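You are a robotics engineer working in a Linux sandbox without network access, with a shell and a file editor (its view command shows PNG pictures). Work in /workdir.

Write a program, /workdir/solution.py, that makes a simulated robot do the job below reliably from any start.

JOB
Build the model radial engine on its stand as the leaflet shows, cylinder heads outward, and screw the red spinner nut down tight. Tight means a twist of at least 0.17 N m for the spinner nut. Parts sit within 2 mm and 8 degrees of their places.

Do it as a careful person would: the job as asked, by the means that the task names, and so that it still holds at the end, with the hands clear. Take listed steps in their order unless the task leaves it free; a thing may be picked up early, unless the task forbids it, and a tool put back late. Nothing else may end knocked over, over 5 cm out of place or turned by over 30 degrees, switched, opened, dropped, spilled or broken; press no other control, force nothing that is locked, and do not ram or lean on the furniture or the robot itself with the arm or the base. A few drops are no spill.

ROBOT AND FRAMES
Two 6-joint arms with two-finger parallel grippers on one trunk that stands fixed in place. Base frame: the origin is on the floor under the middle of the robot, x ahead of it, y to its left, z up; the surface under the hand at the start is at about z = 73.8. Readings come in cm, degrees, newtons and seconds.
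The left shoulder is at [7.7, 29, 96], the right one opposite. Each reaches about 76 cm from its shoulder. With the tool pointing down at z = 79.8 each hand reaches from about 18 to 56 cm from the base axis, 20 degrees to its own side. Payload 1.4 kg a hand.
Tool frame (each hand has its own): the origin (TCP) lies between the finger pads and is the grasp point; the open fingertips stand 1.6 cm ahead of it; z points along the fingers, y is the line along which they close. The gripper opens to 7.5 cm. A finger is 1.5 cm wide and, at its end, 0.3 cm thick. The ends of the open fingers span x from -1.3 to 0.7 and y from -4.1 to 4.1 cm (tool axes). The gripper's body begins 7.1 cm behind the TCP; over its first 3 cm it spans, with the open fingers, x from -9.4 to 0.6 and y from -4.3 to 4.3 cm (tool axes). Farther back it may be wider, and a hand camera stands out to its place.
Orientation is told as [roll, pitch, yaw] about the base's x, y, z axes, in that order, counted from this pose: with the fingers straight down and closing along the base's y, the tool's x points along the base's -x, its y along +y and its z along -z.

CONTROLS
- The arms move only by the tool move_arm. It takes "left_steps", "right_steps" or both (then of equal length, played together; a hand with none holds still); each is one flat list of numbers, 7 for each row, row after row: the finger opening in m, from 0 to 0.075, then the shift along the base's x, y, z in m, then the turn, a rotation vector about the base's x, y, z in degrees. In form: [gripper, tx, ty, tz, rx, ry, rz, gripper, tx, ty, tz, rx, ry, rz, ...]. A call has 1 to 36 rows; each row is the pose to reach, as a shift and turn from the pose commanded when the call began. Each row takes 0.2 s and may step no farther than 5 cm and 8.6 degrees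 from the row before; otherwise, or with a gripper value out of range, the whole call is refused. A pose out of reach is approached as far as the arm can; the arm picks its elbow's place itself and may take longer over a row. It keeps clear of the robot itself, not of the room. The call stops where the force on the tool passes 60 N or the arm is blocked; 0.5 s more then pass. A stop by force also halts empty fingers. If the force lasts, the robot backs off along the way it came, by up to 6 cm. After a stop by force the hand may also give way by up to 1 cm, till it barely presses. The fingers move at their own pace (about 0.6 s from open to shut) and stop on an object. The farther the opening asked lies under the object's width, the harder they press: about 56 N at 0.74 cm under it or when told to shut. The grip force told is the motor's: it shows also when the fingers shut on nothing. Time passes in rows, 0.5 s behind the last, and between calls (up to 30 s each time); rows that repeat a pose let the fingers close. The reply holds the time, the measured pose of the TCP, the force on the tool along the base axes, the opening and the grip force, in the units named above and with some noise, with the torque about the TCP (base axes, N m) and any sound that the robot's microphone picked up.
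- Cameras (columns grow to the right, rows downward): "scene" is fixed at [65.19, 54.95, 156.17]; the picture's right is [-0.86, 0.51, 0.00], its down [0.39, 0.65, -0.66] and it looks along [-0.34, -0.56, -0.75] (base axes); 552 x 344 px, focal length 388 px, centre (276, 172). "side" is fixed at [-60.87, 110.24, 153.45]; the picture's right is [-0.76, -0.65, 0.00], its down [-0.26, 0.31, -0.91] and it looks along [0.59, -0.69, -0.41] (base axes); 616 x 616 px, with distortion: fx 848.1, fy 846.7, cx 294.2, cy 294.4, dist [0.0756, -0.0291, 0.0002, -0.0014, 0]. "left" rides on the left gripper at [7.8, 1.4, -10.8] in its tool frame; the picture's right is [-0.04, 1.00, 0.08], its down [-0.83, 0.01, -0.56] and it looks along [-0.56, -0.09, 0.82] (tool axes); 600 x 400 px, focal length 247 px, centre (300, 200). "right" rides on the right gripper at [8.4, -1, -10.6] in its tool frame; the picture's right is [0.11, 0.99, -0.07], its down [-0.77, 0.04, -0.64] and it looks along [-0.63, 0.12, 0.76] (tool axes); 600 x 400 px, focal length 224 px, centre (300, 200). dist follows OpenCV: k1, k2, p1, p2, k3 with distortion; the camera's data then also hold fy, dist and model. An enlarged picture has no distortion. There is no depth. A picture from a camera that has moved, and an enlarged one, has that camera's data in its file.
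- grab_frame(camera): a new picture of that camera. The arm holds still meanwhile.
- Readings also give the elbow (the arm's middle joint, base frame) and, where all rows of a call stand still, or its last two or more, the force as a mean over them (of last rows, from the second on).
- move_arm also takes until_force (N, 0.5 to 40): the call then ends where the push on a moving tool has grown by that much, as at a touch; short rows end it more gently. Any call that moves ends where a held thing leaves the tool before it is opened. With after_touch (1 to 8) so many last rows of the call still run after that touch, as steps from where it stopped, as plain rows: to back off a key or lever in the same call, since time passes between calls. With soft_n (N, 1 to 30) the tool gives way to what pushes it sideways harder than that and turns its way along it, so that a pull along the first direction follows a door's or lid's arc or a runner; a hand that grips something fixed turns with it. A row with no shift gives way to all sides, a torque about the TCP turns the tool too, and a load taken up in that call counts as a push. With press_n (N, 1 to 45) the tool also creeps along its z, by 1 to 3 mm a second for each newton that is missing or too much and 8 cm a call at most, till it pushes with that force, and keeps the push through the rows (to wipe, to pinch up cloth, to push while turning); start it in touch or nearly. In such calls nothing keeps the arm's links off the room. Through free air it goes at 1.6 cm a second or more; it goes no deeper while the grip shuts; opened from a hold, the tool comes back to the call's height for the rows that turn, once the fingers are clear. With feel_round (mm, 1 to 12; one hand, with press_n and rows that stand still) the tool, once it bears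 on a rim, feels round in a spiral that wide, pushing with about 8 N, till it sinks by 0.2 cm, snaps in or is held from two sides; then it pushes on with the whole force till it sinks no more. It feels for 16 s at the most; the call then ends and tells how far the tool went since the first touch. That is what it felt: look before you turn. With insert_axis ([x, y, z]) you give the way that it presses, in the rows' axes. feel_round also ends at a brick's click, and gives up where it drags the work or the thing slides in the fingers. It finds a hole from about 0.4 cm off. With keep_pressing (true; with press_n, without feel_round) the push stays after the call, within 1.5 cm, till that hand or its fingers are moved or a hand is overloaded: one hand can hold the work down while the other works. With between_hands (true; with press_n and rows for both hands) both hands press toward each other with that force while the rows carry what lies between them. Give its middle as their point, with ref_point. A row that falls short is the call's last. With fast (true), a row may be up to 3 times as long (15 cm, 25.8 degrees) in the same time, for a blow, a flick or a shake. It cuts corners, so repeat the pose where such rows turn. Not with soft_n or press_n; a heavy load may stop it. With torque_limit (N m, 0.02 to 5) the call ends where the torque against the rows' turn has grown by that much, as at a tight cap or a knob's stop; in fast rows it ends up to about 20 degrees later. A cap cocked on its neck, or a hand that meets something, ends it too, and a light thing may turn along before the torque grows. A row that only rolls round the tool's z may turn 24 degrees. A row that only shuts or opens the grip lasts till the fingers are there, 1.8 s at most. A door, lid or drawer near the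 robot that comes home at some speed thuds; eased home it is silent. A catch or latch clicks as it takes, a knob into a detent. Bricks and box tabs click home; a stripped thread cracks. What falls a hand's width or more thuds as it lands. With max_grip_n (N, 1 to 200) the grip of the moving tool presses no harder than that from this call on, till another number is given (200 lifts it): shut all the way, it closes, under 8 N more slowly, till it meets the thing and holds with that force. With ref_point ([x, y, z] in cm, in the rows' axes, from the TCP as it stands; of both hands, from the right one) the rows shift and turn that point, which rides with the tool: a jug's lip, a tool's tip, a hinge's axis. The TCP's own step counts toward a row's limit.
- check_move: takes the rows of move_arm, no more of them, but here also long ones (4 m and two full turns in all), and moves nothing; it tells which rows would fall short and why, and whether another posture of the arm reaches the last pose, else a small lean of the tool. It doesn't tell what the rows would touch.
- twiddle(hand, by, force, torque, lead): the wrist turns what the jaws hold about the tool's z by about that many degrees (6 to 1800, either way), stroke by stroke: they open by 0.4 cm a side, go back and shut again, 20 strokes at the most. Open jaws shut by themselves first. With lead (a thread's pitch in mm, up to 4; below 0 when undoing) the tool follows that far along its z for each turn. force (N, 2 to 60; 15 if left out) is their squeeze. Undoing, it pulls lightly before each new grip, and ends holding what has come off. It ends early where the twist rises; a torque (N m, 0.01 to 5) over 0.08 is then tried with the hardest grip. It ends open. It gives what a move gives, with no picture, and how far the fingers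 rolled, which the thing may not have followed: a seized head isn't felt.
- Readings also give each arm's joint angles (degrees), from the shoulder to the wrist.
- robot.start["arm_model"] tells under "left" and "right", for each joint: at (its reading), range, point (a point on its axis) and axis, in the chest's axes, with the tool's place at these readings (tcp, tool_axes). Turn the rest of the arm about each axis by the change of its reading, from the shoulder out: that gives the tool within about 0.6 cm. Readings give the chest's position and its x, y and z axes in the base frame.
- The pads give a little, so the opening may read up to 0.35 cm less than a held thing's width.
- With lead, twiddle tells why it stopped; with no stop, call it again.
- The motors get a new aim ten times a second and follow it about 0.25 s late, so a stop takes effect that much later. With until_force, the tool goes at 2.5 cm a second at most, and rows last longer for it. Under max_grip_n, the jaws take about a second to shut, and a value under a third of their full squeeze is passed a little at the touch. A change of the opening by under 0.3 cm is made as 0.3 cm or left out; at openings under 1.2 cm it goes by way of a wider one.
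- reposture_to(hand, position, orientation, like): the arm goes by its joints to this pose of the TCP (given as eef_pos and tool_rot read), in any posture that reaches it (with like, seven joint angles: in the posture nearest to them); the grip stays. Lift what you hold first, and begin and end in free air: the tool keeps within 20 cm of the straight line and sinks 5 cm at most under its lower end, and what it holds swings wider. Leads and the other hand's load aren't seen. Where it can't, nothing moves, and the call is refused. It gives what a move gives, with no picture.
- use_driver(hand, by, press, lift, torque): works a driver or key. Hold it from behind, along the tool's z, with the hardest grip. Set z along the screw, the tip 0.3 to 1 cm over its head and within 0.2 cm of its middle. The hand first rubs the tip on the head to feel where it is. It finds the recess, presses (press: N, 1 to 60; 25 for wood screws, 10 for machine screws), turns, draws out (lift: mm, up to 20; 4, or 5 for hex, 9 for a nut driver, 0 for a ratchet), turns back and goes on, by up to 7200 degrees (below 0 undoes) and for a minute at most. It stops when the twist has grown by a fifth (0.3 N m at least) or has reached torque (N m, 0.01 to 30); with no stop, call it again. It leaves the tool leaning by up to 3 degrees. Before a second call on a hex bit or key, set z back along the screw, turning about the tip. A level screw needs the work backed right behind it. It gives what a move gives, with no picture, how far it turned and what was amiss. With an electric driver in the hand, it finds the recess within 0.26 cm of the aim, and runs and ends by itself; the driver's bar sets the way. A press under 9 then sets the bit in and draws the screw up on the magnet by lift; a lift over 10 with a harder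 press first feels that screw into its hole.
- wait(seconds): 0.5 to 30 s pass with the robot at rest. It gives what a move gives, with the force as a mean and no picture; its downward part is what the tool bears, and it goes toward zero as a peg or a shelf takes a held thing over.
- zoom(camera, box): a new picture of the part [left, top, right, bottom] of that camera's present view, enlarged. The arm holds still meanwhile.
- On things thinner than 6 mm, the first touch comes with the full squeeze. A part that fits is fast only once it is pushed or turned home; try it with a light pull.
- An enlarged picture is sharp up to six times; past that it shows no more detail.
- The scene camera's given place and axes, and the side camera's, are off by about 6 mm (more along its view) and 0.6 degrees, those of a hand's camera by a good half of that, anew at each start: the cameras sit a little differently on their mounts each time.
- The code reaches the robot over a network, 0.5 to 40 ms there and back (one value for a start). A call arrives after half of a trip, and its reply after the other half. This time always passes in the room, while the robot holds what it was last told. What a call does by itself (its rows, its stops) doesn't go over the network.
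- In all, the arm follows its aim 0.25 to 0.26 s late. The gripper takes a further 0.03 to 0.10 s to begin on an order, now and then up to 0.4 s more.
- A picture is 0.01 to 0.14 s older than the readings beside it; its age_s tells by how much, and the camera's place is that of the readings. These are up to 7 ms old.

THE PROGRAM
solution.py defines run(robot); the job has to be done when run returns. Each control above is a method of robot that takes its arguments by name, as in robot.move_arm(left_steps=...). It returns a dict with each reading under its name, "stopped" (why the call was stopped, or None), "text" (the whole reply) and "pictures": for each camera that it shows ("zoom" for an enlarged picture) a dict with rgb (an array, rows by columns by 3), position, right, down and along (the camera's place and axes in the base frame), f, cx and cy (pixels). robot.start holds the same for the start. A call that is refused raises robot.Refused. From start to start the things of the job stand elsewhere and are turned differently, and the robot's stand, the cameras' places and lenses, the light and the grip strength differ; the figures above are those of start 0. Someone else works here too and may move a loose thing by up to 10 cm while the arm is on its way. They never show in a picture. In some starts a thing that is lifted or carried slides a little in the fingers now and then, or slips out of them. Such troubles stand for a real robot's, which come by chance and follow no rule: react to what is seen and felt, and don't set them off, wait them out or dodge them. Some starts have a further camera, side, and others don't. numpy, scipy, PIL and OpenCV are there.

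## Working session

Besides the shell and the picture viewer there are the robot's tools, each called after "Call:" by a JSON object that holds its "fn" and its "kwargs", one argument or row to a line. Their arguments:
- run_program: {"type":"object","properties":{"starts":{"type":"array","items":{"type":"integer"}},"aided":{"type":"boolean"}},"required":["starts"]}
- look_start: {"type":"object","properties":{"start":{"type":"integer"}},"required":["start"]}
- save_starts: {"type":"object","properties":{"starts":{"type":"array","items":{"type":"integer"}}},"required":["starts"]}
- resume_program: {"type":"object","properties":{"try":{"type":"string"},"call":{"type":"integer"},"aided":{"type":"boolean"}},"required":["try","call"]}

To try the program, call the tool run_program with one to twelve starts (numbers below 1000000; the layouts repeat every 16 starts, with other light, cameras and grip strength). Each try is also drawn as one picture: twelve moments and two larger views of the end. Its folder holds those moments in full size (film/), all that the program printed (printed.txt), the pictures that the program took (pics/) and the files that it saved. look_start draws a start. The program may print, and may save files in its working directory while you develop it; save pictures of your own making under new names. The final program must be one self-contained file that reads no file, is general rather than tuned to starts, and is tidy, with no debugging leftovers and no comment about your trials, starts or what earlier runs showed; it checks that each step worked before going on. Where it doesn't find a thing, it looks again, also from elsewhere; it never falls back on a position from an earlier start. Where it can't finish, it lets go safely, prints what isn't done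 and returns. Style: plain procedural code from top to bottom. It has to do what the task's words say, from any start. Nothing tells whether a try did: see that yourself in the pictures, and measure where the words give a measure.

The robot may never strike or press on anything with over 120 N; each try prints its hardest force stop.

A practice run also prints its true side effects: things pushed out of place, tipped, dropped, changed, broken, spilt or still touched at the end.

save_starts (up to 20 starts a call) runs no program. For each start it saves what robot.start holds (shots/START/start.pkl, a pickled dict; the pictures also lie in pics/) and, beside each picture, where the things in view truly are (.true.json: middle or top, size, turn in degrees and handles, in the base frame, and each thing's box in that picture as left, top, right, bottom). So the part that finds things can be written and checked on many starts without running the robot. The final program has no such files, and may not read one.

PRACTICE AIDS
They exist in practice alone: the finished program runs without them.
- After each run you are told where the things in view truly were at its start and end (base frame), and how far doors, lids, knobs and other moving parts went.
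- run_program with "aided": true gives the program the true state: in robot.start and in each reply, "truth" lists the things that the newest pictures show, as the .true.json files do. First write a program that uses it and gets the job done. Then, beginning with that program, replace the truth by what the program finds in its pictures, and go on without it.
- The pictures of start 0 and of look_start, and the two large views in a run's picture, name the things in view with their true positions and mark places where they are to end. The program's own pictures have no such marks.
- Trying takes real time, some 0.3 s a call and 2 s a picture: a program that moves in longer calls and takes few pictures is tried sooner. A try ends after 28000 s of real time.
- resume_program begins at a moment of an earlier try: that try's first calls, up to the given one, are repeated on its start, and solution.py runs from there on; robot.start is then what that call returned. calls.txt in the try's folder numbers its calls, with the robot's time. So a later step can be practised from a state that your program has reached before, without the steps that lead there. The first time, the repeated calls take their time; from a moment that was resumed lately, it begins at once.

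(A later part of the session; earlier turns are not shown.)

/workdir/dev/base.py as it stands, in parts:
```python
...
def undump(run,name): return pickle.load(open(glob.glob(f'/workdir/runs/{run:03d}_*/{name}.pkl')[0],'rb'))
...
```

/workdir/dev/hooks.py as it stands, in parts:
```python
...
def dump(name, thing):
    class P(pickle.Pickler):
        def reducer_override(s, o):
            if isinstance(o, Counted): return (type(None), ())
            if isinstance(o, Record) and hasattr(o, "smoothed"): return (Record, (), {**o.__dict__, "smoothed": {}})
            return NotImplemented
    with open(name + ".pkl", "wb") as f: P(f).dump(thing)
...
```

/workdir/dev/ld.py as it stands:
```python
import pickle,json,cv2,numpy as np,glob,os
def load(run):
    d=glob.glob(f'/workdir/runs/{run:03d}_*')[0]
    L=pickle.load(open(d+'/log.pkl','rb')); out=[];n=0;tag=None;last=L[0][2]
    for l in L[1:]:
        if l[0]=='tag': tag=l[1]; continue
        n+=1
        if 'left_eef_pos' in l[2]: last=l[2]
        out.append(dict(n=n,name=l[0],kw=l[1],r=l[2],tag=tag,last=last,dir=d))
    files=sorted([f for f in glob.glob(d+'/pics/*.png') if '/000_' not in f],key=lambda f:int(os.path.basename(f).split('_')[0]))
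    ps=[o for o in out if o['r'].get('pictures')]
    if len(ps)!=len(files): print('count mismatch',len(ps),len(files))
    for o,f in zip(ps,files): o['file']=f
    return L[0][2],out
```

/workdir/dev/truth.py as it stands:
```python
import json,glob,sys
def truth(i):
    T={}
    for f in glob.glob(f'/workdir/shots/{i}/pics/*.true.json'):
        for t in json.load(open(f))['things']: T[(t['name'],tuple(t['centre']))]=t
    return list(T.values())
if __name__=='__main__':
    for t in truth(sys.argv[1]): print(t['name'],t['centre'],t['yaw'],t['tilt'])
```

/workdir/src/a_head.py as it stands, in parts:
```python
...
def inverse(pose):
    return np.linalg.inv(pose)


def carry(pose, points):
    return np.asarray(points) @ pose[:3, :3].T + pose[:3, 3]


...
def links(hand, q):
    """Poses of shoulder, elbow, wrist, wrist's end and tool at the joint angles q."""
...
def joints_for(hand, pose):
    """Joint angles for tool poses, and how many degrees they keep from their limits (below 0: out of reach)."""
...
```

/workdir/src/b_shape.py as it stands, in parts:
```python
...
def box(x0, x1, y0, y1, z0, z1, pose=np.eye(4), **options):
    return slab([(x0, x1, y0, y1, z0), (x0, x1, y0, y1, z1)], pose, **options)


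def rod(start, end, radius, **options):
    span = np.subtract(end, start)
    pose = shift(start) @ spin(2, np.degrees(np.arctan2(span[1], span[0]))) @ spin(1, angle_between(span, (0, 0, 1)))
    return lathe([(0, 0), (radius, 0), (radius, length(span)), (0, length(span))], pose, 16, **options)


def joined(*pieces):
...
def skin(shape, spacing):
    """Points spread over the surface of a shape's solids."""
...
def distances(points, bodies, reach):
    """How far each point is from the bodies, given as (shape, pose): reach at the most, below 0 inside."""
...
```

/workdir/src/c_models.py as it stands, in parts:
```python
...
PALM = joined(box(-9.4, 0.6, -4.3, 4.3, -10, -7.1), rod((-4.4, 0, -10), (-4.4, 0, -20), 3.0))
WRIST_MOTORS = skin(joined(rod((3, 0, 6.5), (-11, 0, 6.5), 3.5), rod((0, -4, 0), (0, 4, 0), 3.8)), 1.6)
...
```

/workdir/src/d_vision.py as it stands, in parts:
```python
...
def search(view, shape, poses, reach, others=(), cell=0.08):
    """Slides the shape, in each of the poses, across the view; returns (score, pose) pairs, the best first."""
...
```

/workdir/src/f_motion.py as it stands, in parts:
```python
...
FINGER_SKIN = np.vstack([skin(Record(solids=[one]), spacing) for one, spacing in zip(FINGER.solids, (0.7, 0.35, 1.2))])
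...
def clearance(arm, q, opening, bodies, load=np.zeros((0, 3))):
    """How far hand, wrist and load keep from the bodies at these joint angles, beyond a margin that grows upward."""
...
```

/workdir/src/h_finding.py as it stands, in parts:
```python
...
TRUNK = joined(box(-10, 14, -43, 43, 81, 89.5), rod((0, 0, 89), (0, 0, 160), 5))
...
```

```bash
cd /workdir && cat src/j_planning.py src/k_handling.py; cat tmp/p6.py; cat dev/hooks.py dev/base.py dev/build.py
```

```text
# ---------------------------------------------------------------- planning how to take a part and where to put it

PLAY, HOVER = 1.1, 5.0
STACK = {"crankshaft": 4.8, "brass gear": 6.0, "ignition ring": 6.0, "gear cover": 7.3, "steel gear": 8.7,
         "nose case": 9.8, "spacer": 11.2, "propeller": 12.3, "spinner nut": 13.7}
ANY_PITCH, STEEP = np.arange(-180, 180, 7.5), np.arange(-45, 61, 7.5)
# Each hold: the point between the pads, how far the tips reach past it, the width, yaws, rolls, pitches, and a cost.
HOLDS = {
    "crankshaft": [((0, 0, 4.0), 0.9, 0.99, range(0, 90, 15), [0], ANY_PITCH, 0),
                   ((0, 0, 6.0), 0.9, 0.99, range(0, 90, 15), [0], ANY_PITCH, 1.5)],
    "cylinder": [((1.2, 0, BARREL_HEIGHT), 0.9, 2.78, (0, 180), (-8, 0, 8), STEEP, 0),
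                 ((1.2, 0, BARREL_HEIGHT), 0.5, 2.78, (0, 180), (-27, -21, -15, 15, 21, 27), STEEP, 0.5),
                 ((0, 0, 1.7), 0.7, 5.4, (90, 270), [0], ANY_PITCH, 2)],
    "brass gear": [((0, 0, 0.85), 0.55, 5.82, [0], [0], STEEP, 0)],
    "ignition ring": [((0, side * 3.5, 1.05), 0.55, 0.99, [0], [0], STEEP, 0) for side in (1, -1)],
    "gear cover": [((0, 0, 0.7), 0.45, 5.4, [0], [0], ANY_PITCH, 0)],
    "steel gear": [((0, 0, 0.8), 0.55, 3.4, [0], [0], ANY_PITCH, 0)],
    "nose case": [((0, 0, 0.7), 0.45, 4.0, [0], [0], ANY_PITCH, 0)],
    "spacer": [((0, 0, 0.8), 0.55, 2.2, [0], [0], ANY_PITCH, 0)],
    "propeller": [((0, 0, 0.85), 0.55, 2.8, (0, 180), [0], STEEP, 0),
                  ((0, 0, 0.85), 0.55, 2.8, (-20, 20, 160, 200), [0], STEEP, 0.5)],
    "spinner nut": [((0, 0, 0.75), 0.5, 2.61, [0], [0], ANY_PITCH, 0)]}


def grasps_for(w, kind):
    """The ways to hold a part, each with the tool's pose in the part's frame."""
    grasps = []
    for point, past, width, yaws, rolls, pitches, cost in HOLDS[kind.name]:
        for yaw, roll, pitch in product(yaws, rolls, pitches):
            tool = spin(1, -pitch) @ POINT_DOWN @ shift(0, 0, past - 1.6)
            excess = max(0, -carry(tool, FINGER.solids[1].corners)[:, 2].min() - past) * (abs(pitch) < 61)
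            tool = shift(np.multiply(point, w.scale)) @ spin(0, roll) @ spin(2, yaw) @ shift(0, 0, excess) @ tool
            grasps.append(Record(tool=tool, width=width * w.scale, opening=min(OPEN, width * w.scale + PLAY), cost=cost))
    return grasps


def obstacles(w, without=None):
    return w.furniture + as_bodies(part for part in w.built + w.loose if part is not without)


def seats_for(w, kind):
    """Where a part is to end. above: how high it has to come in; short: how far above its seat it is let go."""
    tip = (STACK["crankshaft"] + SHAFT_LENGTH) * w.scale
    if kind.name == "cylinder":
        poses = w.stand @ spin(2, PIN_ANGLES) @ shift(CYLINDER_OUT * w.scale, 0, PLATE_TOP * w.scale)
        free = [pose for pose in poses if all(length(pose[:3, 3] - part.pose[:3, 3]) > 2 for part in w.built)]
        poses = [max(free, key=lambda pose: min(length(pose[:3, 3] - shoulder) for shoulder in SHOULDER.values()))]
        above = PIN_HEIGHT * w.scale
    else:
        turns = np.arange(0, 180 if kind.name == "propeller" else 1, 20)
        poses = w.stand @ spin(2, turns) @ shift(0, 0, STACK[kind.name] * w.scale)
        above = SOCKET_DEPTH * w.scale if kind.name == "crankshaft" else tip - STACK[kind.name] * w.scale
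    short = 0.95 * w.scale * (kind.name == "ignition ring")
    return [Record(pose=pose, above=above, short=short, cost=0.3 * (k > 0), part=None, seat=True)
            for k, pose in enumerate(poses)]


def spare_places(w, parts):
    """Free places on the board where a part can be put down and taken anew."""
    kind = parts[0].kind
    grid = np.array(list(product(np.arange(w.edges[0] + 4, w.edges[1] - 4), np.arange(w.edges[2] + 4, w.edges[3] - 4))))
    points = carry(w.board, np.c_[grid, np.zeros(len(grid))])
    bodies = [(w.stand_shape, w.stand @ shift(0, 0, -2))] + as_bodies(part for part in w.loose if [id(part)] != [*map(id, parts)])
    free = distances(points + (0, 0, 0.8), bodies, 7)
    spots = {np.argmin(length(points[:, :2] - wish) - 5 * free) for wish in product((30, 40), range(-30, 31, 15))}
    fallen = max(lean(part.pose) for part in parts) > 30
    rests = kind.rests + [resting(kind.shape, spin(0, angle)) for angle in (-14, 14)] if fallen else kind.rests[:1]
    return [Record(pose=shift(points[k]) @ spin(2, turn) @ rest, above=HOVER - 1.5, short=0.0, part=None, seat=False,
                   cost=0.4 * (7 - free[k]) + 2 * (lean(rest) > 1))
            for k, rest in product(spots, rests)
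            for turn in range(0, 360 if lean(rest) > 1 else max(1, kind.period), 30)]


def way_out(tool):
    """The direction nearest to straight up in which open fingers slide off a part."""
    return unit((0, 0, 1) - tool[..., :3, 1] * tool[..., 2:3, 1])


def raised(tool, step):
    out = tool.copy()
    out[..., :3, 3] += step
    return out


def reach_cost(hand, tools, place):
    """Prefers postures away from the joints' limits and a tool that points down."""
    stops = [tools, raised(tools, (0, 0, place.above + 1.5)), raised(tools, HOVER * way_out(tools))]
    room = joints_for(hand, np.array(stops))[1].min(0)
    slant = 180 - lean(tools)
    return np.where((room > 2.5) & (slant < 95), 40 / np.maximum(room, 1) ** 1.5 + (slant / 35) ** 2, np.inf)


def crowding_cost(w, arm, kind, grasp, tool, place):
    """Prefers grasps that leave room around the hand; infinite where hand or part would touch something."""
    tool = raised(tool, (0, 0, place.short))
    pose = tool @ inverse(grasp.tool)
    bodies = obstacles(w, place.part)
    stops = [raised(tool, height * way_out(tool)) for height in (0, 0.7, 2.5, HOVER, max(HOVER, place.above))]
    q = joints_for(arm.hand, np.array(stops))[0]
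    free = clearance(arm, q, grasp.opening, bodies)
    if min(free.min(), clearance(arm, q[:3], grasp.opening, [(kind.shape, pose)]).min()) < 0:
        return np.inf
    least = free[1:].min()
    if not place.seat and place.part is None:
        least = min(least, distances(carry(pose, kind.skin), bodies[1:], 2).min() - 0.8)
    return 6 * max(0.0, 0.75 - least) if least >= 0 else np.inf


def cheapest_route(costs, places):
    """The legs (from, grasp, to) of the cheapest way to a seat, given the cost of each grasp at each place."""
    extra = np.array([place.cost for place in places])
    lying, seat = np.array([(place.part is not None, place.seat) for place in places]).T
    reached, steps, best, route = np.where(lying, extra, np.inf), [], np.inf, None
    for _ in range(4):
        taking = reached[:, None] + costs
        putting = taking.min(0) + costs
        steps.append((taking.argmin(0), putting.argmin(1)))
        reached = np.where(lying, np.inf, putting.min(1) + extra + 3)
        end = np.where(seat, reached, np.inf).argmin()
        if seat[end] and reached[end] < best:
            best, route = reached[end], []
            for origins, grasps in steps[::-1]:
                route.insert(0, (origins[grasps[end]], grasps[end], end))
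                end = route[0][0]
        reached[seat] = np.inf
    return route


def plan(w, parts):
    """The next leg on the best way to bring one of these like parts to its seat, directly or by way of the board."""
    kind = parts[0].kind
    places = [Record(pose=part.pose, above=HOVER - 1.5, short=0.0, cost=0.0, part=part, seat=False) for part in parts]
    places += seats_for(w, kind) + spare_places(w, parts)
    grasps = grasps_for(w, kind)
    tools = spin(2, np.arange(0, 360, kind.period or 15))[:, None] @ np.array([grasp.tool for grasp in grasps])
    choices = list(product(w.arms.values(), grasps))
    costs = np.array([np.hstack([reach_cost(hand, place.pose @ tools, place) for hand in w.arms]) for place in places])
    costs += [grasp.cost for _, grasp in choices]
    least, checked = costs.min(1), set()
    while route := cheapest_route(least, places):
        ends = [(place, costs[place, :, choice].argmin(), choice) for start, choice, end in route for place in (start, end)]
        if checked.issuperset(ends):
            (start, start_turn, choice), (end, end_turn, _) = ends[:2]
            arm, grasp = choices[choice]
            note("plan", kind.name, len(checked), [(choices[c][0].hand[0], round(float(costs[p, t, c]), 1), int(180 - lean(places[p].pose @ tools[t, c % len(grasps)]))) for p, t, c in ends])  #dev
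            return Record(arm=arm, grasp=grasp, part=places[start].part, place=places[end],
                          take=places[start].pose @ tools[start_turn, choice % len(grasps)],
                          put=places[end].pose @ tools[end_turn, choice % len(grasps)])
        for place, turn, choice in sorted(set(ends) - checked):
            checked.add((place, turn, choice))
            arm, grasp = choices[choice]
            cost = crowding_cost(w, arm, kind, grasp, places[place].pose @ tools[turn, choice % len(grasps)], places[place])
            costs[place, turn, choice] += cost
            least[place, choice] = costs[place, :, choice].min()
            if cost > 1:
                break
    return None


# ---------------------------------------------------------------- taking parts up and putting them down

def see_lying(w, arm, part):
    """Measures a loose part from where the hand is; tells whether it still lies there."""
    kind, others = part.kind, obstacles(w, part)[2:]
    middle = carry(part.pose, kind.shape.hull.middle)
    view = close_up(w, arm, middle, kind.shape.hull.radius + 1.5)
    found = match(w, [view], kind, kind.rests if lean(part.pose) > 30 else kind.rests[:1], middle, others)
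    if found.score < LIKELY:
        note("not there", kind.name, found.score); overlay(view, [(kind.shape, part.pose)], "missing")  #dev
        return False
    start = search(view, kind.shape, [found.pose], 0.5, others)[0][1]
    result = measure(view, kind, start, stiffness((1, 1, 0.25), 5), others, 0.1)
    note("lying", kind.name, found.score, result.support, offset(part.pose, alike(kind, result.pose, part.pose)), "lean", lean(result.pose), "z", result.pose[2, 3] - w.stand[2, 3])  #dev
    overlay(view, [(kind.fine, result.pose)], f"lying {result.support:.2f}", others)  #dev
    part.pose = alike(kind, upright(result.pose) if lean(result.pose) < 5 else result.pose, part.pose)
    return True


def upright(pose):
    return shift(pose[:3, 3]) @ spin(2, heading(pose))


def see_held(w, arm):
    """Measures how a part sits in the fingers."""
    part, kind = arm.held, arm.held.kind
    pose = arm.tool @ part.in_hand
    view = close_up(w, arm, carry(pose, kind.shape.hull.middle), kind.shape.hull.radius + 1)
    result = measure(view, kind, pose, stiffness((0.3, 0.06, 0.3), (3, 6, 2), arm.tool), [], 0.15)
    seen = inverse(arm.tool) @ alike(kind, result.pose, pose)
    note("held", kind.name, result.support, result.seen, offset(part.in_hand, seen), "gap", arm.gap)  #dev
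    overlay(view, [(kind.fine, result.pose)], f"held {result.support:.2f}")  #dev
    part.in_hand = seen
    return view


def see_engine(w, arm, views):
    """Where the stand is, as seen from this posture of the arm."""
    views = views + [close_up(w, arm, carry(w.stand, (0, 0, CASE_TOP)), PLATE_RADIUS)]
    others = [(arm.held.kind.shape, arm.tool @ arm.held.in_hand)] if arm.held else []
    result = fit(views, w.engine, w.stand, stiffness(0.3, 0.5), others, 0.25)
    note("engine", result.support, result.seen, offset(w.stand, result.pose))  #dev
    overlay(views[-1], [(w.engine, result.pose)], f"engine {result.support:.2f}", others)  #dev
    return result.pose


def pick(w, leg):
    arm, part = leg.arm, leg.part
    park(w, w.arms[OTHER[arm.hand]])
    arm.opening = leg.grasp.opening
    hold = inverse(part.pose) @ leg.take
    if not travel(w, arm, raised(leg.take, HOVER * way_out(leg.take))) or not see_lying(w, arm, part):
        return False
    tool = part.pose @ hold
    slide(w, arm, raised(tool, 2.5 * way_out(tool)))
    note("above", offset(raised(tool, 2.5 * way_out(tool)), arm.tool))  #dev
    slide(w, arm, tool)
    note("at", offset(tool, arm.tool))  #dev
    set_fingers(w, arm, 0)
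    note("shut", arm.gap, leg.grasp.width, offset(tool, arm.tool))  #dev
    part.in_hand = inverse(arm.tool) @ tool @ inverse(leg.grasp.tool)
    part.in_hand[1, 3] = inverse(leg.grasp.tool)[1, 3]
    arm.held, w.loose = part, [other for other in w.loose if other is not part]
    slide(w, arm, raised(tool, (0, 0, 3)))
    see_held(w, arm)
    return True


def build_in(w, part, pose):
    part.pose = pose
    w.built.append(part)
    w.engine = joined(w.engine, moved(part.kind.shape, pose))

def put(w,leg):
    arm,part,place=leg.arm,leg.part,leg.place
    goal=leg.put@inverse(leg.grasp.tool)
    if not travel(w,arm,raised(goal@inverse(part.in_hand),(0,0,place.above+1.2))): return False
    aim=goal
    if place.seat:
        for h in (0.5,0.3):
            v=see_held(w,arm); st=see_engine(w,arm,[v]); aim=st@inverse(w.stand)@goal
            note('rel',offset(aim,arm.tool@part.in_hand))
            if h>.4: slide(w,arm,aim@shift(0,0,place.above+h)@inverse(part.in_hand))
    tool=aim@shift(0,0,place.short)@inverse(part.in_hand)
    slide(w,arm,raised(tool,(0,0,max(-.3,place.above-1.6))),.4)
    note('down',offset(aim,arm.tool@part.in_hand),w.reply[arm.hand+'_wrist_force'])
    if place.seat and (arm.tool@part.in_hand)[2,3]-aim[2,3]>place.above-.35:
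        a=arm.aim; play(w,arm,[joints_for(arm.hand,arm.aim)[0]+misreading(arm.errors,arm.q)]*0+[arm.q],) if 0 else None
        r=w.robot.move_arm(**{arm.hand+'_steps':[0,0,0,0,0,0,0]*3},press_n=10,feel_round=4,insert_axis=[0,0,-1]); take_in(w,r); arm.aim=None
        note('FEEL',r['stopped'],{k:v for k,v in r.items() if k not in w.robot.start and k!='pictures'},offset(aim,arm.tool@part.in_hand),r['t'])
    if place.above>2 and place.seat:
        slide(w,arm,raised(tool,(0,0,-.2)),.8); note('down2',offset(aim,arm.tool@part.in_hand),w.reply[arm.hand+'_wrist_force'])
    if place.seat:
        v=see_held(w,arm); st=see_engine(w,arm,[v]); note('SEATED?',offset(st@inverse(w.stand)@goal,arm.tool@part.in_hand))
    set_fingers(w,arm,leg.grasp.opening); arm.held=None; note('open',offset(tool,arm.tool))
    slide(w,arm,raised(tool,max(HOVER,place.above+1)*way_out(tool)))
    if place.seat: build_in(w,part,goal)
    else: part.pose=goal; w.loose.append(part)
    return True
def run(robot):
    import glob
    st=robot.start['left_eef_pos']
    f=min(glob.glob('/workdir/runs/01[56]*/w73.pkl'),key=lambda f:length(np.subtract(pickle.load(open(f,'rb')).reply['left_eef_pos'],st)))
    w=restored(robot,f); note(f)
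    for name in ['crankshaft','cylinder','cylinder','brass gear','ignition ring','gear cover']:
        leg=plan(w,[p for p in w.loose if p.kind.name==name])
        if not pick(w,leg) or not put(w,leg): break


import pickle, time, os
np.set_printoptions(precision=2, suppress=True, linewidth=200)
DEV = Record(t0=time.time(), calls=0, pics=0, wait=0.0, log=None, reply={})
def note(*a):
    if DEV.log is None: DEV.log = open("log.txt", "w", buffering=1)
    print(f"[{time.time()-DEV.t0:4.0f}s c{DEV.calls} p{DEV.pics}]", *[round(float(x), 2) if isinstance(x, (float, np.floating)) else x for x in a], file=DEV.log)
class Counted:
    def __init__(s, robot): s.r = robot; s.start = robot.start; s.Refused = robot.Refused
    def __getattr__(s, name):
        def f(**kw):
            t = time.time(); DEV.calls += 1
            r = getattr(s.r, name)(**kw); DEV.wait += time.time() - t; DEV.pics += len(r.get("pictures") or ())
            for k in r:
                if any(x in k for x in ("sound", "hear", "micro")): note("SOUND", k, r[k])
            return r
        return f
def dump(name, thing):
    class P(pickle.Pickler):
        def reducer_override(s, o):
            if isinstance(o, Counted): return (type(None), ())
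            if isinstance(o, Record) and hasattr(o, "smoothed"): return (Record, (), {**o.__dict__, "smoothed": {}})
            return NotImplemented
    with open(name + ".pkl", "wb") as f: P(f).dump(thing)
cv2.setNumThreads(1)
def remember(view, arm):
    with open("views.pkl", "ab") as f: pickle.dump((DEV.pics, view.pose, view.f, view.centre, arm.hand, arm.tool, arm.gap, arm.readings), f)
    view.n = DEV.pics
def overlay(view, bodies, text="", others=()):
    im = (255 * (view.rgb[:, :, ::-1] / 255.) ** .75).astype("uint8").copy()
    for i, (shape, pose) in enumerate(bodies):
        P = outline(view, shape, pose, list(others) + [b for j, b in enumerate(bodies) if j != i], 4)[1]
        px = project(view, P).round().astype(int); im[px[:, 1], px[:, 0]] = [(0, 255, 0), (255, 255, 0), (255, 0, 255)][i % 3]
    cv2.putText(im, f"p{view.n} c{DEV.calls} {text}", (3, 14), 0, 0.5, (0, 255, 255), 1)
    cv2.imwrite(f"o{view.n:04d}.jpg", im, [cv2.IMWRITE_JPEG_QUALITY, 92])
def restored(robot, path):
    w = pickle.load(open(path, "rb")); w.robot = Counted(robot); DEV.calls = int(os.path.basename(path)[1:-4])
    resize_kit(w, w.scale)
    for p in w.loose + w.built + [a.held for a in w.arms.values() if a.held]: p.kind = w.kinds[p.kind.name]
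    take_in(w, robot.start); return w
import glob,sys,os
sys.path.insert(0,'/workdir/dev')
for _f in sorted(glob.glob('/workdir/src/[a-y]_*.py')): exec(compile(open(_f).read(),_f,'exec'))
from ld import load
from truth import truth
import json,pickle,time
np.set_printoptions(precision=3,suppress=True,linewidth=170)
def getview(f):
    if isinstance(f,tuple): f=glob.glob(f'/workdir/runs/{f[0]:03d}_*/pics/{f[1]:03d}_*.png')[0]
    d=json.load(open(f[:-3]+'json')); d['rgb']=cv2.imread(f)[:,:,::-1]
    v=as_view(d); v.name=os.path.basename(f)[:-4]; return v
def draw(view,bodies,others=(),k=1,crop=None):
    im=(255*(view.rgb[:,:,::-1]/255.)**.75).astype('uint8'); im=cv2.resize(im,None,fx=k,fy=k,interpolation=cv2.INTER_CUBIC)
    allp=[]
    for i,(shape,pose) in enumerate(bodies):
        _,P,D,W=outline(view,shape,pose,list(others)+[b for j,b in enumerate(bodies) if j!=i],4/k)
        px=((project(view,P)+.5)*k-.5).round().astype(int); allp.append(px)
        im[px[:,1],px[:,0]]=[(0,255,0),(255,255,0),(255,0,255),(0,255,255)][i%4]
    if crop and len(allp[0]):
        lo,hi=allp[0].min(0),allp[0].max(0); c=(lo+hi)/2
        im=cv2.getRectSubPix(im,crop,(int(c[0])+.5,int(c[1])+.5))
    cv2.putText(im,getattr(view,'name',''),(3,12),0,0.4,(0,255,255),1)
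    return im
def mont(ims,cols,out='/workdir/tmp/m.png'):
    H=max(i.shape[0] for i in ims); W=max(i.shape[1] for i in ims)
    ims=[cv2.copyMakeBorder(i,0,H-i.shape[0],0,W-i.shape[1],0) for i in ims]
    while len(ims)%cols: ims.append(ims[0]*0)
    cv2.imwrite(out,np.vstack([np.hstack(ims[i:i+cols]) for i in range(0,len(ims),cols)]))
def fitparams(build,par,free,obs,spreads=(6,4,3,2,1.5,1,1,.8,.8),sig=.1):
    """obs: list of Record(views,pose,belief,expected,others)"""
    par=dict(par); par0=dict(par)
    for spread in spreads:
        sh=build(**par); D=[]
        for k in free:
            for e in (1e-5,-1e-5):
                E=build(**{**par,k:par[k]+e}).edges
                if len(E)==len(sh.edges): break
            D.append((E[:,:3]-sh.edges[:,:3])/e)
        D=np.array(D); nf=len(free); N=nf+6*len(obs); sets=[]
        for i,o in enumerate(obs):
            for v in o.views:
                idx,P,dirs,w=outline(v,sh,o.pose,o.others)
                if len(P)<5: continue
                px,nr=across(v,P,dirs); r=pixel_rates(v,P,px,nr)
                J=np.c_[np.einsum('kij,ij->ik',D[:,idx]@o.pose[:3,:3].T,r),r,np.radians(np.cross(P-o.pose[:3,3],r))]
                sets.append((np.r_[0:nf,nf+6*i:nf+6*i+6],J,w,*edge_peaks(v,px,nr,.7 if spread<2.5 else 1.5,3*spread+1)))
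        x=np.zeros(N)
        for it in range(8):
            A=np.zeros((N,N)); b=np.zeros(N); A[:nf,:nf]=np.eye(nf)/sig**2; b[:nf]=[(par0[k]-par[k])/sig**2 for k in free]
            for i,o in enumerate(obs):
                s=slice(nf+6*i,nf+6*i+6); A[s,s]+=o.belief; b[s]+=o.belief@offset(o.pose,o.expected)
            for ix,J,w,pl,st in sets:
                vo=st*np.exp(-.5*((pl-(J@x[ix])[:,None])/spread)**2); t=vo.sum(1)+1e-9; tr=w*t/(t+.3)/(4*spread**2)
                A[np.ix_(ix,ix)]+=J.T@(J*tr[:,None]); b[ix]+=J.T@(tr*(vo*pl).sum(1)/t)
            x=np.linalg.solve(A,b)
        for j,k in enumerate(free): par[k]+=x[j]
        for i,o in enumerate(obs): o.pose=nudged(o.pose,x[nf+6*i:nf+6*i+6])
    sd=np.sqrt(np.diag(np.linalg.inv(A)))
    print(','.join(f'{k}={par[k]:.3f}' for k in par)); print('sd',' '.join(f'{k}:{s:.3f}' for k,s in zip(free,sd) if s>.01))
    return par
def rd(r,h):
    T=shift(r[h+'_eef_pos']); T[:3,:3]=Rotation.from_euler('xyz',r[h+'_tool_rot'],degrees=True).as_matrix(); return T@POINT_DOWN
def rect(v,T,xr,yr,k,step=1):
    """rectify onto the xy plane of T"""
    X,Y=np.meshgrid(np.arange(xr[0],xr[1],1/k),np.arange(yr[0],yr[1],1/k))
    im=sample(np.ascontiguousarray(v.rgb[:,:,::-1]),project(v,carry(T,np.dstack([X,Y,0*X])))); im=(255*(im/255.)**.55).astype('uint8')
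    for x in np.arange(np.ceil(xr[0]),xr[1],step):
        for y in np.arange(np.ceil(yr[0]),yr[1],step): cv2.circle(im,(int((x-xr[0])*k),int((y-yr[0])*k)),2 if x==0 or y==0 else 1,(0,255,0) if x%5 and y%5 else (0,0,255),-1)
    cv2.putText(im,v.name,(3,12),0,0.4,(0,255,255),1)
    return im
def note(*a): print(*[round(float(x), 2) if isinstance(x, (float, np.floating)) else x for x in a])
def dump(*a): pass
def undump(run,name): return pickle.load(open(glob.glob(f'/workdir/runs/{run:03d}_*/{name}.pkl')[0],'rb'))
def old_survey(i):
    d=pickle.load(open(glob.glob(f'/workdir/runs/01[01]_start{i}/survey.pkl')[0],'rb'))
    for v in d['views']+[d['leaf']]:
        if v.rgb.shape[0]>400: v.rgb=np.ascontiguousarray(stitched([stitched(np.vsplit(c,2)).swapaxes(0,1) for c in np.hsplit(v.rgb,3)]).swapaxes(0,1))
    d['pan']=[v for v in d['views'] if v.rgb.shape[0]>400]; return d
SV=[0,3,4,5,9,10,11,14]
#!/usr/bin/env python3
# usage: build.py [final | probe_file]
import glob,sys,re
arg=sys.argv[1] if len(sys.argv)>1 else ''
s=''.join(open(f).read() for f in sorted(glob.glob('/workdir/src/[a-z]_*.py')))
if arg=='final': s=''.join(l for l in s.splitlines(True) if not l.rstrip().endswith('#dev'))
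else: s+=open('/workdir/dev/hooks.py').read()+(open(arg).read() if arg else '')
compile(s,'solution.py','exec'); open('/workdir/solution.py','w').write(s); print(len(s.splitlines()),'lines')
```

```bash
cd /workdir && cat tmp/p7.py; cat > tmp/t20.py <<'E'
exec(open('/workdir/dev/base.py').read())
import re
D=undump(18,'sc')
print(D[0][3]); print(D[1][3])
B=[];F=[]
for h,A,Bp,t in D:
    m=re.search(r"row (\d+): the arm would meet the robot's body; short by ([\d.]+)",t)
    if m and m.group(1)=='6':
        P=Bp.copy(); P[0,3]+=float(m.group(2)); B.append((h,P,A[0,3]-P[0,3]))
    elif not m: F.append((h,Bp))
print(len(B),len(F))
for h,P,d in B[:40]:
    q,r=joints_for(h,P); L=links(h,q)
    print(h[0],P[:3,3].round(1),q.round(0),'wr',L[2][:3,3].round(1),'end',L[3][:3,3].round(1),round(d,1))
E
python3 tmp/t20.py
```

```text
def run(robot):
    robot=Counted(robot)
    w=Record(robot=robot,arms={h:new_arm(h,robot.start) for h in SIDE},built=[],loose=[],furniture=[]); take_in(w,robot.start)
    rng=np.random.default_rng(1); out=[]
    for hand in SIDE:
        arm=w.arms[hand]; s=SIDE[hand]; park(w,w.arms[OTHER[hand]]); travel(w,arm,shift(38,20*s,88)@POINT_DOWN)
        n=0
        while n<220:
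            y=rng.uniform(-28,55)*s; z=rng.choice([75,75,77,80,85,92]); R=spin(0,rng.normal()*12)@spin(2,rng.uniform(-180,180))@spin(1,-rng.uniform(-30,45))@POINT_DOWN
            A=shift(38,y,z)@R; xs=np.arange(38,12,-.5); room=joints_for(hand,np.array([shift(x,y,z)@R for x in xs]))[1]
            k=(np.cumsum(room<3)==0).sum()
            if k<24: continue
            qs=np.linspace(arm.q,joints_for(hand,A)[0],6)[1:]; B=shift(xs[k-1],y,z)@R
            st=np.array([offset(arm.aim,T) for T in [*tool_at(hand,qs),B]]); n+=1
            try: r=robot.check_move(**{hand+'_steps':np.c_[np.full(6,.05),st[:,:3]/100,st[:,3:]].ravel().tolist()})
            except robot.Refused as e: note(e); continue
            out.append((hand,A,B,r['text']))
    dump('sc',out)
every row is in reach
left hand would fall short: row 6 (row 6: the arm would meet the robot's body; short by 8.7 cm and 0.0 degrees; no clear posture reaches the last pose from here)
369 71
l [21.2 -2.8 85. ] [ 72.  36.  89.  62.  92. -60.] wr [ 18.6  -8.9 108.5] end [ 18.3  -8.1 101.1] 16.8
l [20.6 -5.  85. ] [ 67.  29.  97.  51.  75. -71.] wr [ 20.9  -5.  109.6] end [ 21.   -5.4 102.2] 17.4
l [22.7 37.3 85. ] [-52.   9. 137.  51.  71.  54.] wr [ 21.2  49.7 105.3] end [19.9 48.  98.2] 15.3
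l [22.3 41.4 92. ] [-35. -32. 142.  43.  93.  15.] wr [ 16.7  37.6 115.5] end [ 19.3  39.4 108.8] 15.7
l [20.6 40.6 80. ] [-43.  18. 133.  41.  86.  14.] wr [ 25.8  48.5 102.5] end [24.7 47.4 95.3] 17.4
l [ 23.2 -14.3  75. ] [69. 49. 89. 20. 91.  3.] wr [21.4 -9.9 98.9] end [ 22.3 -12.4  92.1] 14.8
l [ 26.8 -19.2  77. ] [ 68.  57.  70.  30. 100.  23.] wr [ 23.6 -14.  100.7] end [ 24.7 -16.8  93.9] 11.2
l [27.7 26.3 75. ] [ 29.  18. 151.   7. 129.  73.] wr [24.1 20.1 98. ] end [24.5 19.9 90.6] 10.3
l [22.9  0.4 77. ] [ 49.  24. 134.  -1.  55. -53.] wr [23.9  9.3 99.4] end [25.7  7.2 92.5] 15.1
l [23.  -7.8 75. ] [ 62.  35. 123. -10.  75. -21.] wr [20.9  1.8 97.3] end [22.8 -1.7 91.1] 15.0
l [23.1 29.9 75. ] [  8.  14. 152.  12.  89. -36.] wr [25.8 27.1 99.1] end [25.9 27.  91.7] 14.9
l [ 23.  -11.1  77. ] [ 66.  41. 100.  17.  86.  -0.] wr [ 22.   -6.  100.8] end [23.2 -8.5 94. ] 15.0
l [15.1 52.7 75. ] [-64.  15. 150.  -2. 105.  38.] wr [15.1 48.7 99.1] end [16.  50.6 92.1] 22.9
l [16.3 21.5 77. ] [ 15.  26. 142.  33.  74.  10.] wr [29.7 23.5 97. ] end [27.1 24.2 90.1] 21.7
l [28.9 29.6 80. ] [-20.  -3. 162.  -4.  50. -46.] wr [ 20.1  35.1 101.5] end [23.  36.1 94.8] 9.1
l [17.5 25.2 80. ] [ 12.  25. 135.  49.  85.  12.] wr [32.8 24.5 99. ] end [29.4 25.2 92.5] 20.5
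l [23.2 13.  77. ] [ 45.  11. 148.   6.  83. -31.] wr [ 21.1  14.7 101.3] end [22.5 13.3 94.2] 14.8
l [22.2 38.9 85. ] [-57.  34. 119.  68.  65.  28.] wr [24.  58.1 98.8] end [21.4 54.  93.2] 15.8
l [15.8 43.5 80. ] [-35.  -2. 154.  22. 110.   2.] wr [ 20.7  40.3 103.4] end [21.2 40.7 96.1] 22.2
l [19.1 36.2 75. ] [-29.  34. 133.  37.  90.  12.] wr [30.6 43.8 95.2] end [27.9 42.3 88.4] 18.9
l [ 23.1 -12.5  77. ] [ 57.  40. 115. -10.  46. -55.] wr [25.   1.  96.5] end [27.3 -2.5 90.4] 14.9
l [27.1 -5.1 77. ] [ 67.  51.  82.  50.  99. -49.] wr [ 23.3 -11.  100.2] end [ 23.1 -10.7  92.8] 10.9
l [22.3 -6.4 80. ] [ 62.  37.  96.  45.  66. -82.] wr [ 24.9  -5.1 104.4] end [24.9 -5.3 97. ] 15.7
l [ 31.2 -10.   75. ] [ 63.  44. 105.   1. 115.  45.] wr [23.4 -3.7 97.2] end [25.1 -7.  90.8] 6.8
l [29.4 -1.7 80. ] [ 68.  32. 114.  24. 109. -90.] wr [ 19.2  -2.1 101.4] end [19.6 -3.2 94.1] 8.6
l [18.4 51.9 75. ] [-37.  24. 149.   4. 110. -96.] wr [23.3 43.3 96.4] end [23.6 43.4 89. ] 19.6
l [27.2 23.7 77. ] [ 44.  35. 129.  44. 111. -89.] wr [27.4  9.5 95.9] end [25.  11.9 89.3] 10.8
l [23.1 37.3 80. ] [-22. -10. 159.  16. 101.  38.] wr [ 20.2  35.7 104.3] end [22.1 36.4 97.1] 14.9
l [21.7 41.5 80. ] [-35.  -7. 156.  14.  87. -13.] wr [ 19.5  39.6 104.3] end [21.2 40.8 97.2] 16.3
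l [25.2 20.6 75. ] [ 44.  23. 143.  17. 100. -59.] wr [23.2 13.3 98. ] end [22.9 13.6 90.6] 12.8
l [22.6 19.8 75. ] [ 39.  17. 147.  15.  88. -45.] wr [23.3 16.2 99.2] end [23.3 16.1 91.8] 15.4
l [23.7 40.4 77. ] [-16.  11. 150.  22. 122.  95.] wr [ 25.8  35.6 100.8] end [25.5 35.5 93.4] 14.3
l [17.5 13.  77. ] [ 30.  20. 145.  18.  69.  43.] wr [25.9 18.3 98.6] end [25.5 18.5 91.2] 20.5
l [25.9 -2.8 75. ] [ 61.  43. 100.  30. 100.  15.] wr [25.1 -4.8 99.3] end [25.5 -5.6 92. ] 12.1
l [20.3 40.7 75. ] [-42.  28. 136.  29.  90.  18.] wr [26.3 48.  97.5] end [25.1 46.9 90.3] 17.7
l [20.2  8.7 85. ] [ 41.  -1. 139.  36.  82.  89.] wr [ 22.9  15.2 108.1] end [ 23.4  14.7 100.8] 17.8
l [20.  28.1 92. ] [-11. -19. 135.  64.  76.   5.] wr [ 23.7  33.3 115.4] end [ 23.7  33.3 108. ] 18.0
l [ 26.  -19.7  75. ] [ 72.  51.  97.  -9. 110.  24.] wr [18.2 -8.8 95.3] end [ 19.7 -13.5  89.8] 12.0
l [24.7 -4.9 75. ] [ 65.  46.  95.  34.  89. -37.] wr [23.2 -7.2 99.3] end [23.4 -7.8 91.9] 13.3
l [17.3 14.6 77. ] [ 34.  24. 137.  32.  78.  44.] wr [27.9 15.4 98.7] end [26.5 16.4 91.5] 20.7
```

```bash
cd /workdir && cat >> tmp/t20.py <<'E'
print('----')
w=pickle.load(open(glob.glob('runs/015_start0/w73.pkl')[0],'rb'))
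def pts(h,P):
    arm=w.arms[h]; q,_=joints_for(h,P); sh,el,wr,en,tool=links(h,q)
    f=FINGER_SKIN+(0,3.75,0); groups=[carry(tool,np.vstack([f,f*(1,-1,1)])),carry(tool,skin(PALM,1.4)),carry(tool,arm.skin[len(skin(PALM,1.4)):]),carry(wr,WRIST_MOTORS)]
    return groups
PS=skin(PALM,1.4)
R=[]
for h,P,d in B:
    if d<0.3: continue
    g=pts(h,P); ds=[distances(x,[(TRUNK,np.eye(4))],15) for x in g]; k=int(np.argmin([x.min() for x in ds])); p=g[k][ds[k].argmin()]
    R.append((*[x.min() for x in ds],k,*p,*carry(inverse(P),p),P[2,3]))
R=np.array(R); pickle.dump((B,F),open('tmp/bf.pkl','wb'))
import matplotlib
E
sed -i 's/^import matplotlib/m=R[:,:4].min(1); print(np.percentile(m,[0,5,25,50,75,95,100]))\nfor k in range(4): print(k,(R[:,4]==k).sum(),np.percentile(m[R[:,4]==k],[0,5,25,50,75,95,100]) if (R[:,4]==k).any() else 0)\nprint(R[np.argsort(-m)[:25]].round(1)); print(R[np.argsort(m)[:12]].round(1))/' tmp/t20.py; python3 tmp/t20.py | sed -n '/----/,$p'
```

```text
----
[-4.204 -2.321  0.84   1.794  2.371  2.815  7.466]
0 190 [-3.424  0.214  1.419  2.271  2.566  2.847  3.968]
1 8 [1.09  1.161 1.399 1.748 2.141 2.175 2.192]
2 158 [-4.204 -3.553 -0.115  1.387  1.876  2.395  7.466]
3 13 [-0.2    0.003  0.481  1.743  2.081  2.374  2.482]
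[[  7.8   8.6   7.5  15.    2.   13.1 -34.   97.    9.2  -2.5  -9.3  92. ]
 [  8.4   8.7   4.4  14.5   2.   15.4 -28.3  93.9   9.6   0.3  -9.5  92. ]
 [  4.    8.4  11.5  15.    0.   18.   33.2  93.1   0.6   5.   -2.4  92. ]
 [  3.7   8.3   7.1  15.    0.   17.7  43.4  93.    0.6   4.8  -1.7  92. ]
 [  7.5   7.5   3.6  13.9   2.   13.9  25.7  93.1   8.8   2.7  -9.6  92. ]
 [  4.7   5.1   3.6   9.6   2.   11.2 -37.1  93.1   9.2  -2.5  -9.3  85. ]
 [  3.1   6.9   3.5  14.    0.   17.1  21.2  92.6   0.6  -4.3  -0.7  92. ]
 [  2.9   4.6   5.9   4.2   0.   16.9 -41.9  80.    0.6  -6.   -6.9  75. ]
 [  2.9   4.6   8.2   4.5   0.   16.9 -20.6  81.3   0.6   6.1  -6.9  75. ]
 [  2.9   9.   12.1  15.    0.   16.9 -22.9  91.    0.6   4.    1.4  92. ]
 [  2.9   4.7   8.3   5.7   0.   16.9   7.1  81.1   0.6  -6.   -4.7  77. ]
 [  2.9   4.5   7.5   6.1   0.   16.9 -29.2  85.8   0.6   6.   -6.9  80. ]
 [  2.9   4.5   8.2   5.    0.   16.9 -27.3  80.    0.6   6.1  -6.9  77. ]
 [  2.8   4.6   8.2   4.9   0.   16.8 -43.4  80.2   0.6   6.1  -5.2  75. ]
 [  2.8   4.6   8.3   5.6   0.   16.8  27.7  82.7   0.6  -6.1  -6.9  77. ]
 [  2.8   4.6   8.2   4.3   0.   16.8 -14.4  81.7   0.6   6.1  -6.9  75. ]
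 [  2.8   4.6   5.2   4.8   0.   16.8  38.6  80.2   0.6   6.1  -5.2  75. ]
 [  2.8   4.4   7.9   5.    0.   16.8 -17.9  84.8   0.6   6.1  -6.9  80. ]
 [  2.8   4.3   4.5   5.2   0.   16.8 -33.6  84.2   0.6  -6.1  -6.9  80. ]
 [  2.8   4.6   8.9   5.9   0.   16.8 -28.2  81.   -9.8  -6.1  -6.9  77. ]
 [  2.8   4.4   7.9   5.2   0.   16.8 -31.1  80.    0.6   6.1  -6.9  75. ]
 [  2.8   4.4   8.    4.5   0.   16.8  -0.8  83.1   0.6   6.1  -6.9  77. ]
 [  2.8   4.6   8.6   4.6   0.   16.8   6.6  82.1  -9.8  -6.   -5.2  75. ]
 [  2.8   4.5   8.1   4.7   0.   16.8 -25.1  80.8   0.6   6.   -6.9  75. ]
 [  2.8   4.7   9.3   5.2   0.   16.8   5.4  84.6  -9.8   6.1  -5.2  75. ]]
[[  0.2  -0.3  -4.2   3.8   2.    5.    6.   85.3   9.6   2.8 -10.7  85. ]
 [  2.3   2.9  -4.2   5.1   2.    9.  -10.1  85.2   9.3  -2.1  -9.4  75. ]
 [  2.4   2.9  -4.1   4.4   2.    8.6 -12.4  85.1   9.2  -2.5  -9.3  75. ]
 [  2.3   3.1  -4.1   5.    2.    9.9  -8.4  85.3   9.4  -1.3  -9.4  75. ]
 [  2.4   3.2  -4.    7.1   2.   10.  -23.9  85.5   9.2  -2.5  -9.3  75. ]
 [  2.5   2.5  -3.8   4.8   2.   10.   14.7  85.7  11.1  -2.9 -11.6  80. ]
 [  3.1   3.5  -3.8   5.6   2.   10.2 -38.   85.4   9.4  -1.3  -9.4  77. ]
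 [  3.3   3.   -3.6   4.5   2.    9.9 -22.4  85.9  10.1  -2.7 -10.3  80. ]
 [  2.3   3.3  -3.5   6.3   2.   10.1  20.1  86.    8.8   2.7  -9.6  75. ]
 [ -0.3   0.2  -3.5   5.5   2.    5.4 -14.5  86.    9.2  -2.5  -9.3  85. ]
 [ -3.4  -1.5   5.4   6.8   0.   10.6  -9.9  86.   -9.8  -6.1  -5.2  85. ]
 [  2.1   2.5  -3.2   5.7   2.   10.8  10.4  86.3   9.5  -0.1  -9.5  80. ]]
```

```bash
cd /workdir && cat >> tmp/t20.py <<'E'
print('====')
G=joined(box(-10,17.1,-46,46,79,93),rod((0,0,89),(0,0,160),8),*[rod((6,s*30,89),(6,s*30,101),9) for s in (1,-1)])
R=[]
for h,P,d in B:
    if d<0.3: continue
    g=pts(h,P); g=[g[0],g[1],g[3]]; ds=[distances(x,[(G,np.eye(4))],15) for x in g]; k=int(np.argmin([x.min() for x in ds])); p=g[k][ds[k].argmin()]
    R.append((*[x.min() for x in ds],k,*p,*P[:3,3],*joints_for(h,P)[0]))
R=np.array(R); m=R[:,:3].min(1); print(np.percentile(m,[0,5,25,50,75,90,95,100])); print(R[np.argsort(-m)[:22]].round(1))
E
python3 tmp/t20.py | sed -n '/====/,$p'
```

```text
====
[-6.524 -2.928 -1.033 -0.634 -0.208  3.258  4.877  7.232]
[[  7.2   7.4   7.8   0.   24.3  -1.7  78.8  25.5  -8.2  75.   45.9  36.9 113.7  35.6  96.   41. ]
 [  6.8   7.1   7.3   0.   23.9  23.5  78.4  25.4  16.8  75.   20.9  23.1 140.5  12.5  78.7  30.3]
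 [  6.3   7.3   8.2   0.   23.4 -16.7  72.9  24.2 -13.5  75.   22.4  28.1 137.5  12.2  66.   22.9]
 [  6.1   6.4   6.2   0.   23.2  15.7  81.3  26.8  21.4  75.   25.6  21.1 140.6  13.6  95.4   3.6]
 [  8.5   8.    6.    2.   23.1  34.1  98.1  29.8  28.7  75.   -0.2  15.2 150.7  -3.2  89.3  16. ]
 [  9.3   8.2   5.7   2.   22.8 -22.7  98.2  29.8 -26.6  75.   10.7  16.1 148.8  -1.2  94.3   1.6]
 [  5.6   6.2   7.7   0.   22.7 -25.7  80.3  25.3 -20.7  75.   22.1  22.6 138.8  21.   95.5  41.9]
 [  8.3   7.9   5.5   2.   22.3 -15.1  98.5  29.3 -18.1  75.   32.   21.8 139.3   7.3 101.8  16.1]
 [  9.1   7.8   5.4   2.   22.4 -46.3  98.4  29.9 -42.1  75.  -34.9  23.9 136.7   9.5  71.4 -21.5]
 [  9.4   7.7   5.3   2.   22.4 -12.4  97.   30.  -13.8  75.   37.4  23.7 136.    6.1 103.   28.2]
 [  5.5   5.4   5.3   2.   22.2   7.6  98.3  27.1   2.6  77.   61.   48.6  85.3  49.3 108.2  36.9]
 [  9.    7.1   5.2   2.   22.3  -7.3  97.   30.2  -9.9  75.   60.7  50.4  86.   29.5 106.5  48.3]
 [  5.4   5.7   5.2   2.   22.3   1.1  98.2  28.3   1.7  75.   53.6  37.7 109.5  34.  108.7  90.8]
 [  8.5   7.7   5.2   2.   22.3  22.9  97.9  30.   28.7  75.   10.6  16.1 150.1  -2.7 106.7  22.6]
 [  5.3   5.4   5.2   2.   20.2 -29.5 105.9  28.2 -32.1  92.    4.3 -33.5 146.5  33.  106.   11.7]
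 [ 10.1   5.7   5.1   2.   22.2  16.5  97.9  31.4  13.4  80.   33.1   7.3 146.5  -3.2  98.7  36.4]
 [  9.    5.2   5.    2.   22.1 -21.6  97.   31.5 -23.1  80.   17.2  -0.2 154.4  -3.4 100.6  29.6]
 [  5.    5.6   6.1   0.   22.1 -33.8  82.1  27.3 -31.   75.    1.5  15.  149.8   6.4 104.4  36.9]
 [  5.2   5.8   4.9   2.   22.   38.6  97.4  27.3  41.4  75.  -15.4  18.1 149.4  -3.2 112.8  15.7]
 [  6.    6.1   4.8   2.   21.3  -0.6  97.8  28.2   5.4  77.   55.6  34.7 111.9   9.5  91.5  28.8]
 [  5.7   4.8   5.3   1.   21.7 -50.8  83.8  24.9 -49.8  75.  -46.   27.  129.9  16.8  90.4  -0.9]
 [  6.8   5.    4.7   2.   21.8  14.   94.   29.9  11.8  77.   66.   60.6  62.   51.  115.3  35.5]]
```

```bash
cd /workdir && cat > tmp/t21.py <<'E'
exec(open('/workdir/dev/base.py').read())
B,F=pickle.load(open('tmp/bf.pkl','rb'))
w=pickle.load(open(glob.glob('runs/015_start0/w73.pkl')[0],'rb'))
G=joined(box(-10,17.0,-46,46,78.5,93.3),rod((0,0,89),(0,0,160),8),*[rod((6,s*30,89),(6,s*30,101),8) for s in (1,-1)])
R=np.array([(clearance(w.arms[h],joints_for(h,P)[0],7.5,[(G,np.eye(4))])[0],*P[:3,3],*joints_for(h,P)[0]) for h,P,d in B if d>.3])
print(np.percentile(R[:,0],[0,5,25,50,75,90,95,100])); print(R[np.argsort(-R[:,0])[:8]].round(1))
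E
python3 tmp/t21.py
```

```text
[-8.094 -6.591 -2.979 -1.922 -1.27  -0.742 -0.56  -0.236]
[[  -0.2   18.1  -26.9   92.     6.6  -18.1  134.5   67.6   84.    -1. ]
 [  -0.4   22.7    9.9   77.    61.9   54.6   92.2   66.7  103.7  -18.4]
 [  -0.4   23.   -46.6   75.   -29.8   14.7  160.5  -17.1  122.4   52.9]
 [  -0.4   23.   -17.8   75.    31.1   11.3  155.8    1.3   72.4  -54.1]
 [  -0.5   23.1  -25.7   80.    -3.    -3.9  155.    29.2   57.6  -85.8]
 [  -0.5   22.9  -43.3   75.   -25.2   13.6  155.2   10.1   92.7 -112.7]
 [  -0.5   22.9   37.8   75.   -41.    22.6  143.8   20.3   82.7   44.4]
 [  -0.5   23.   -13.    75.    47.9   19.9  141.8   11.2   84.6  -39.4]]
```

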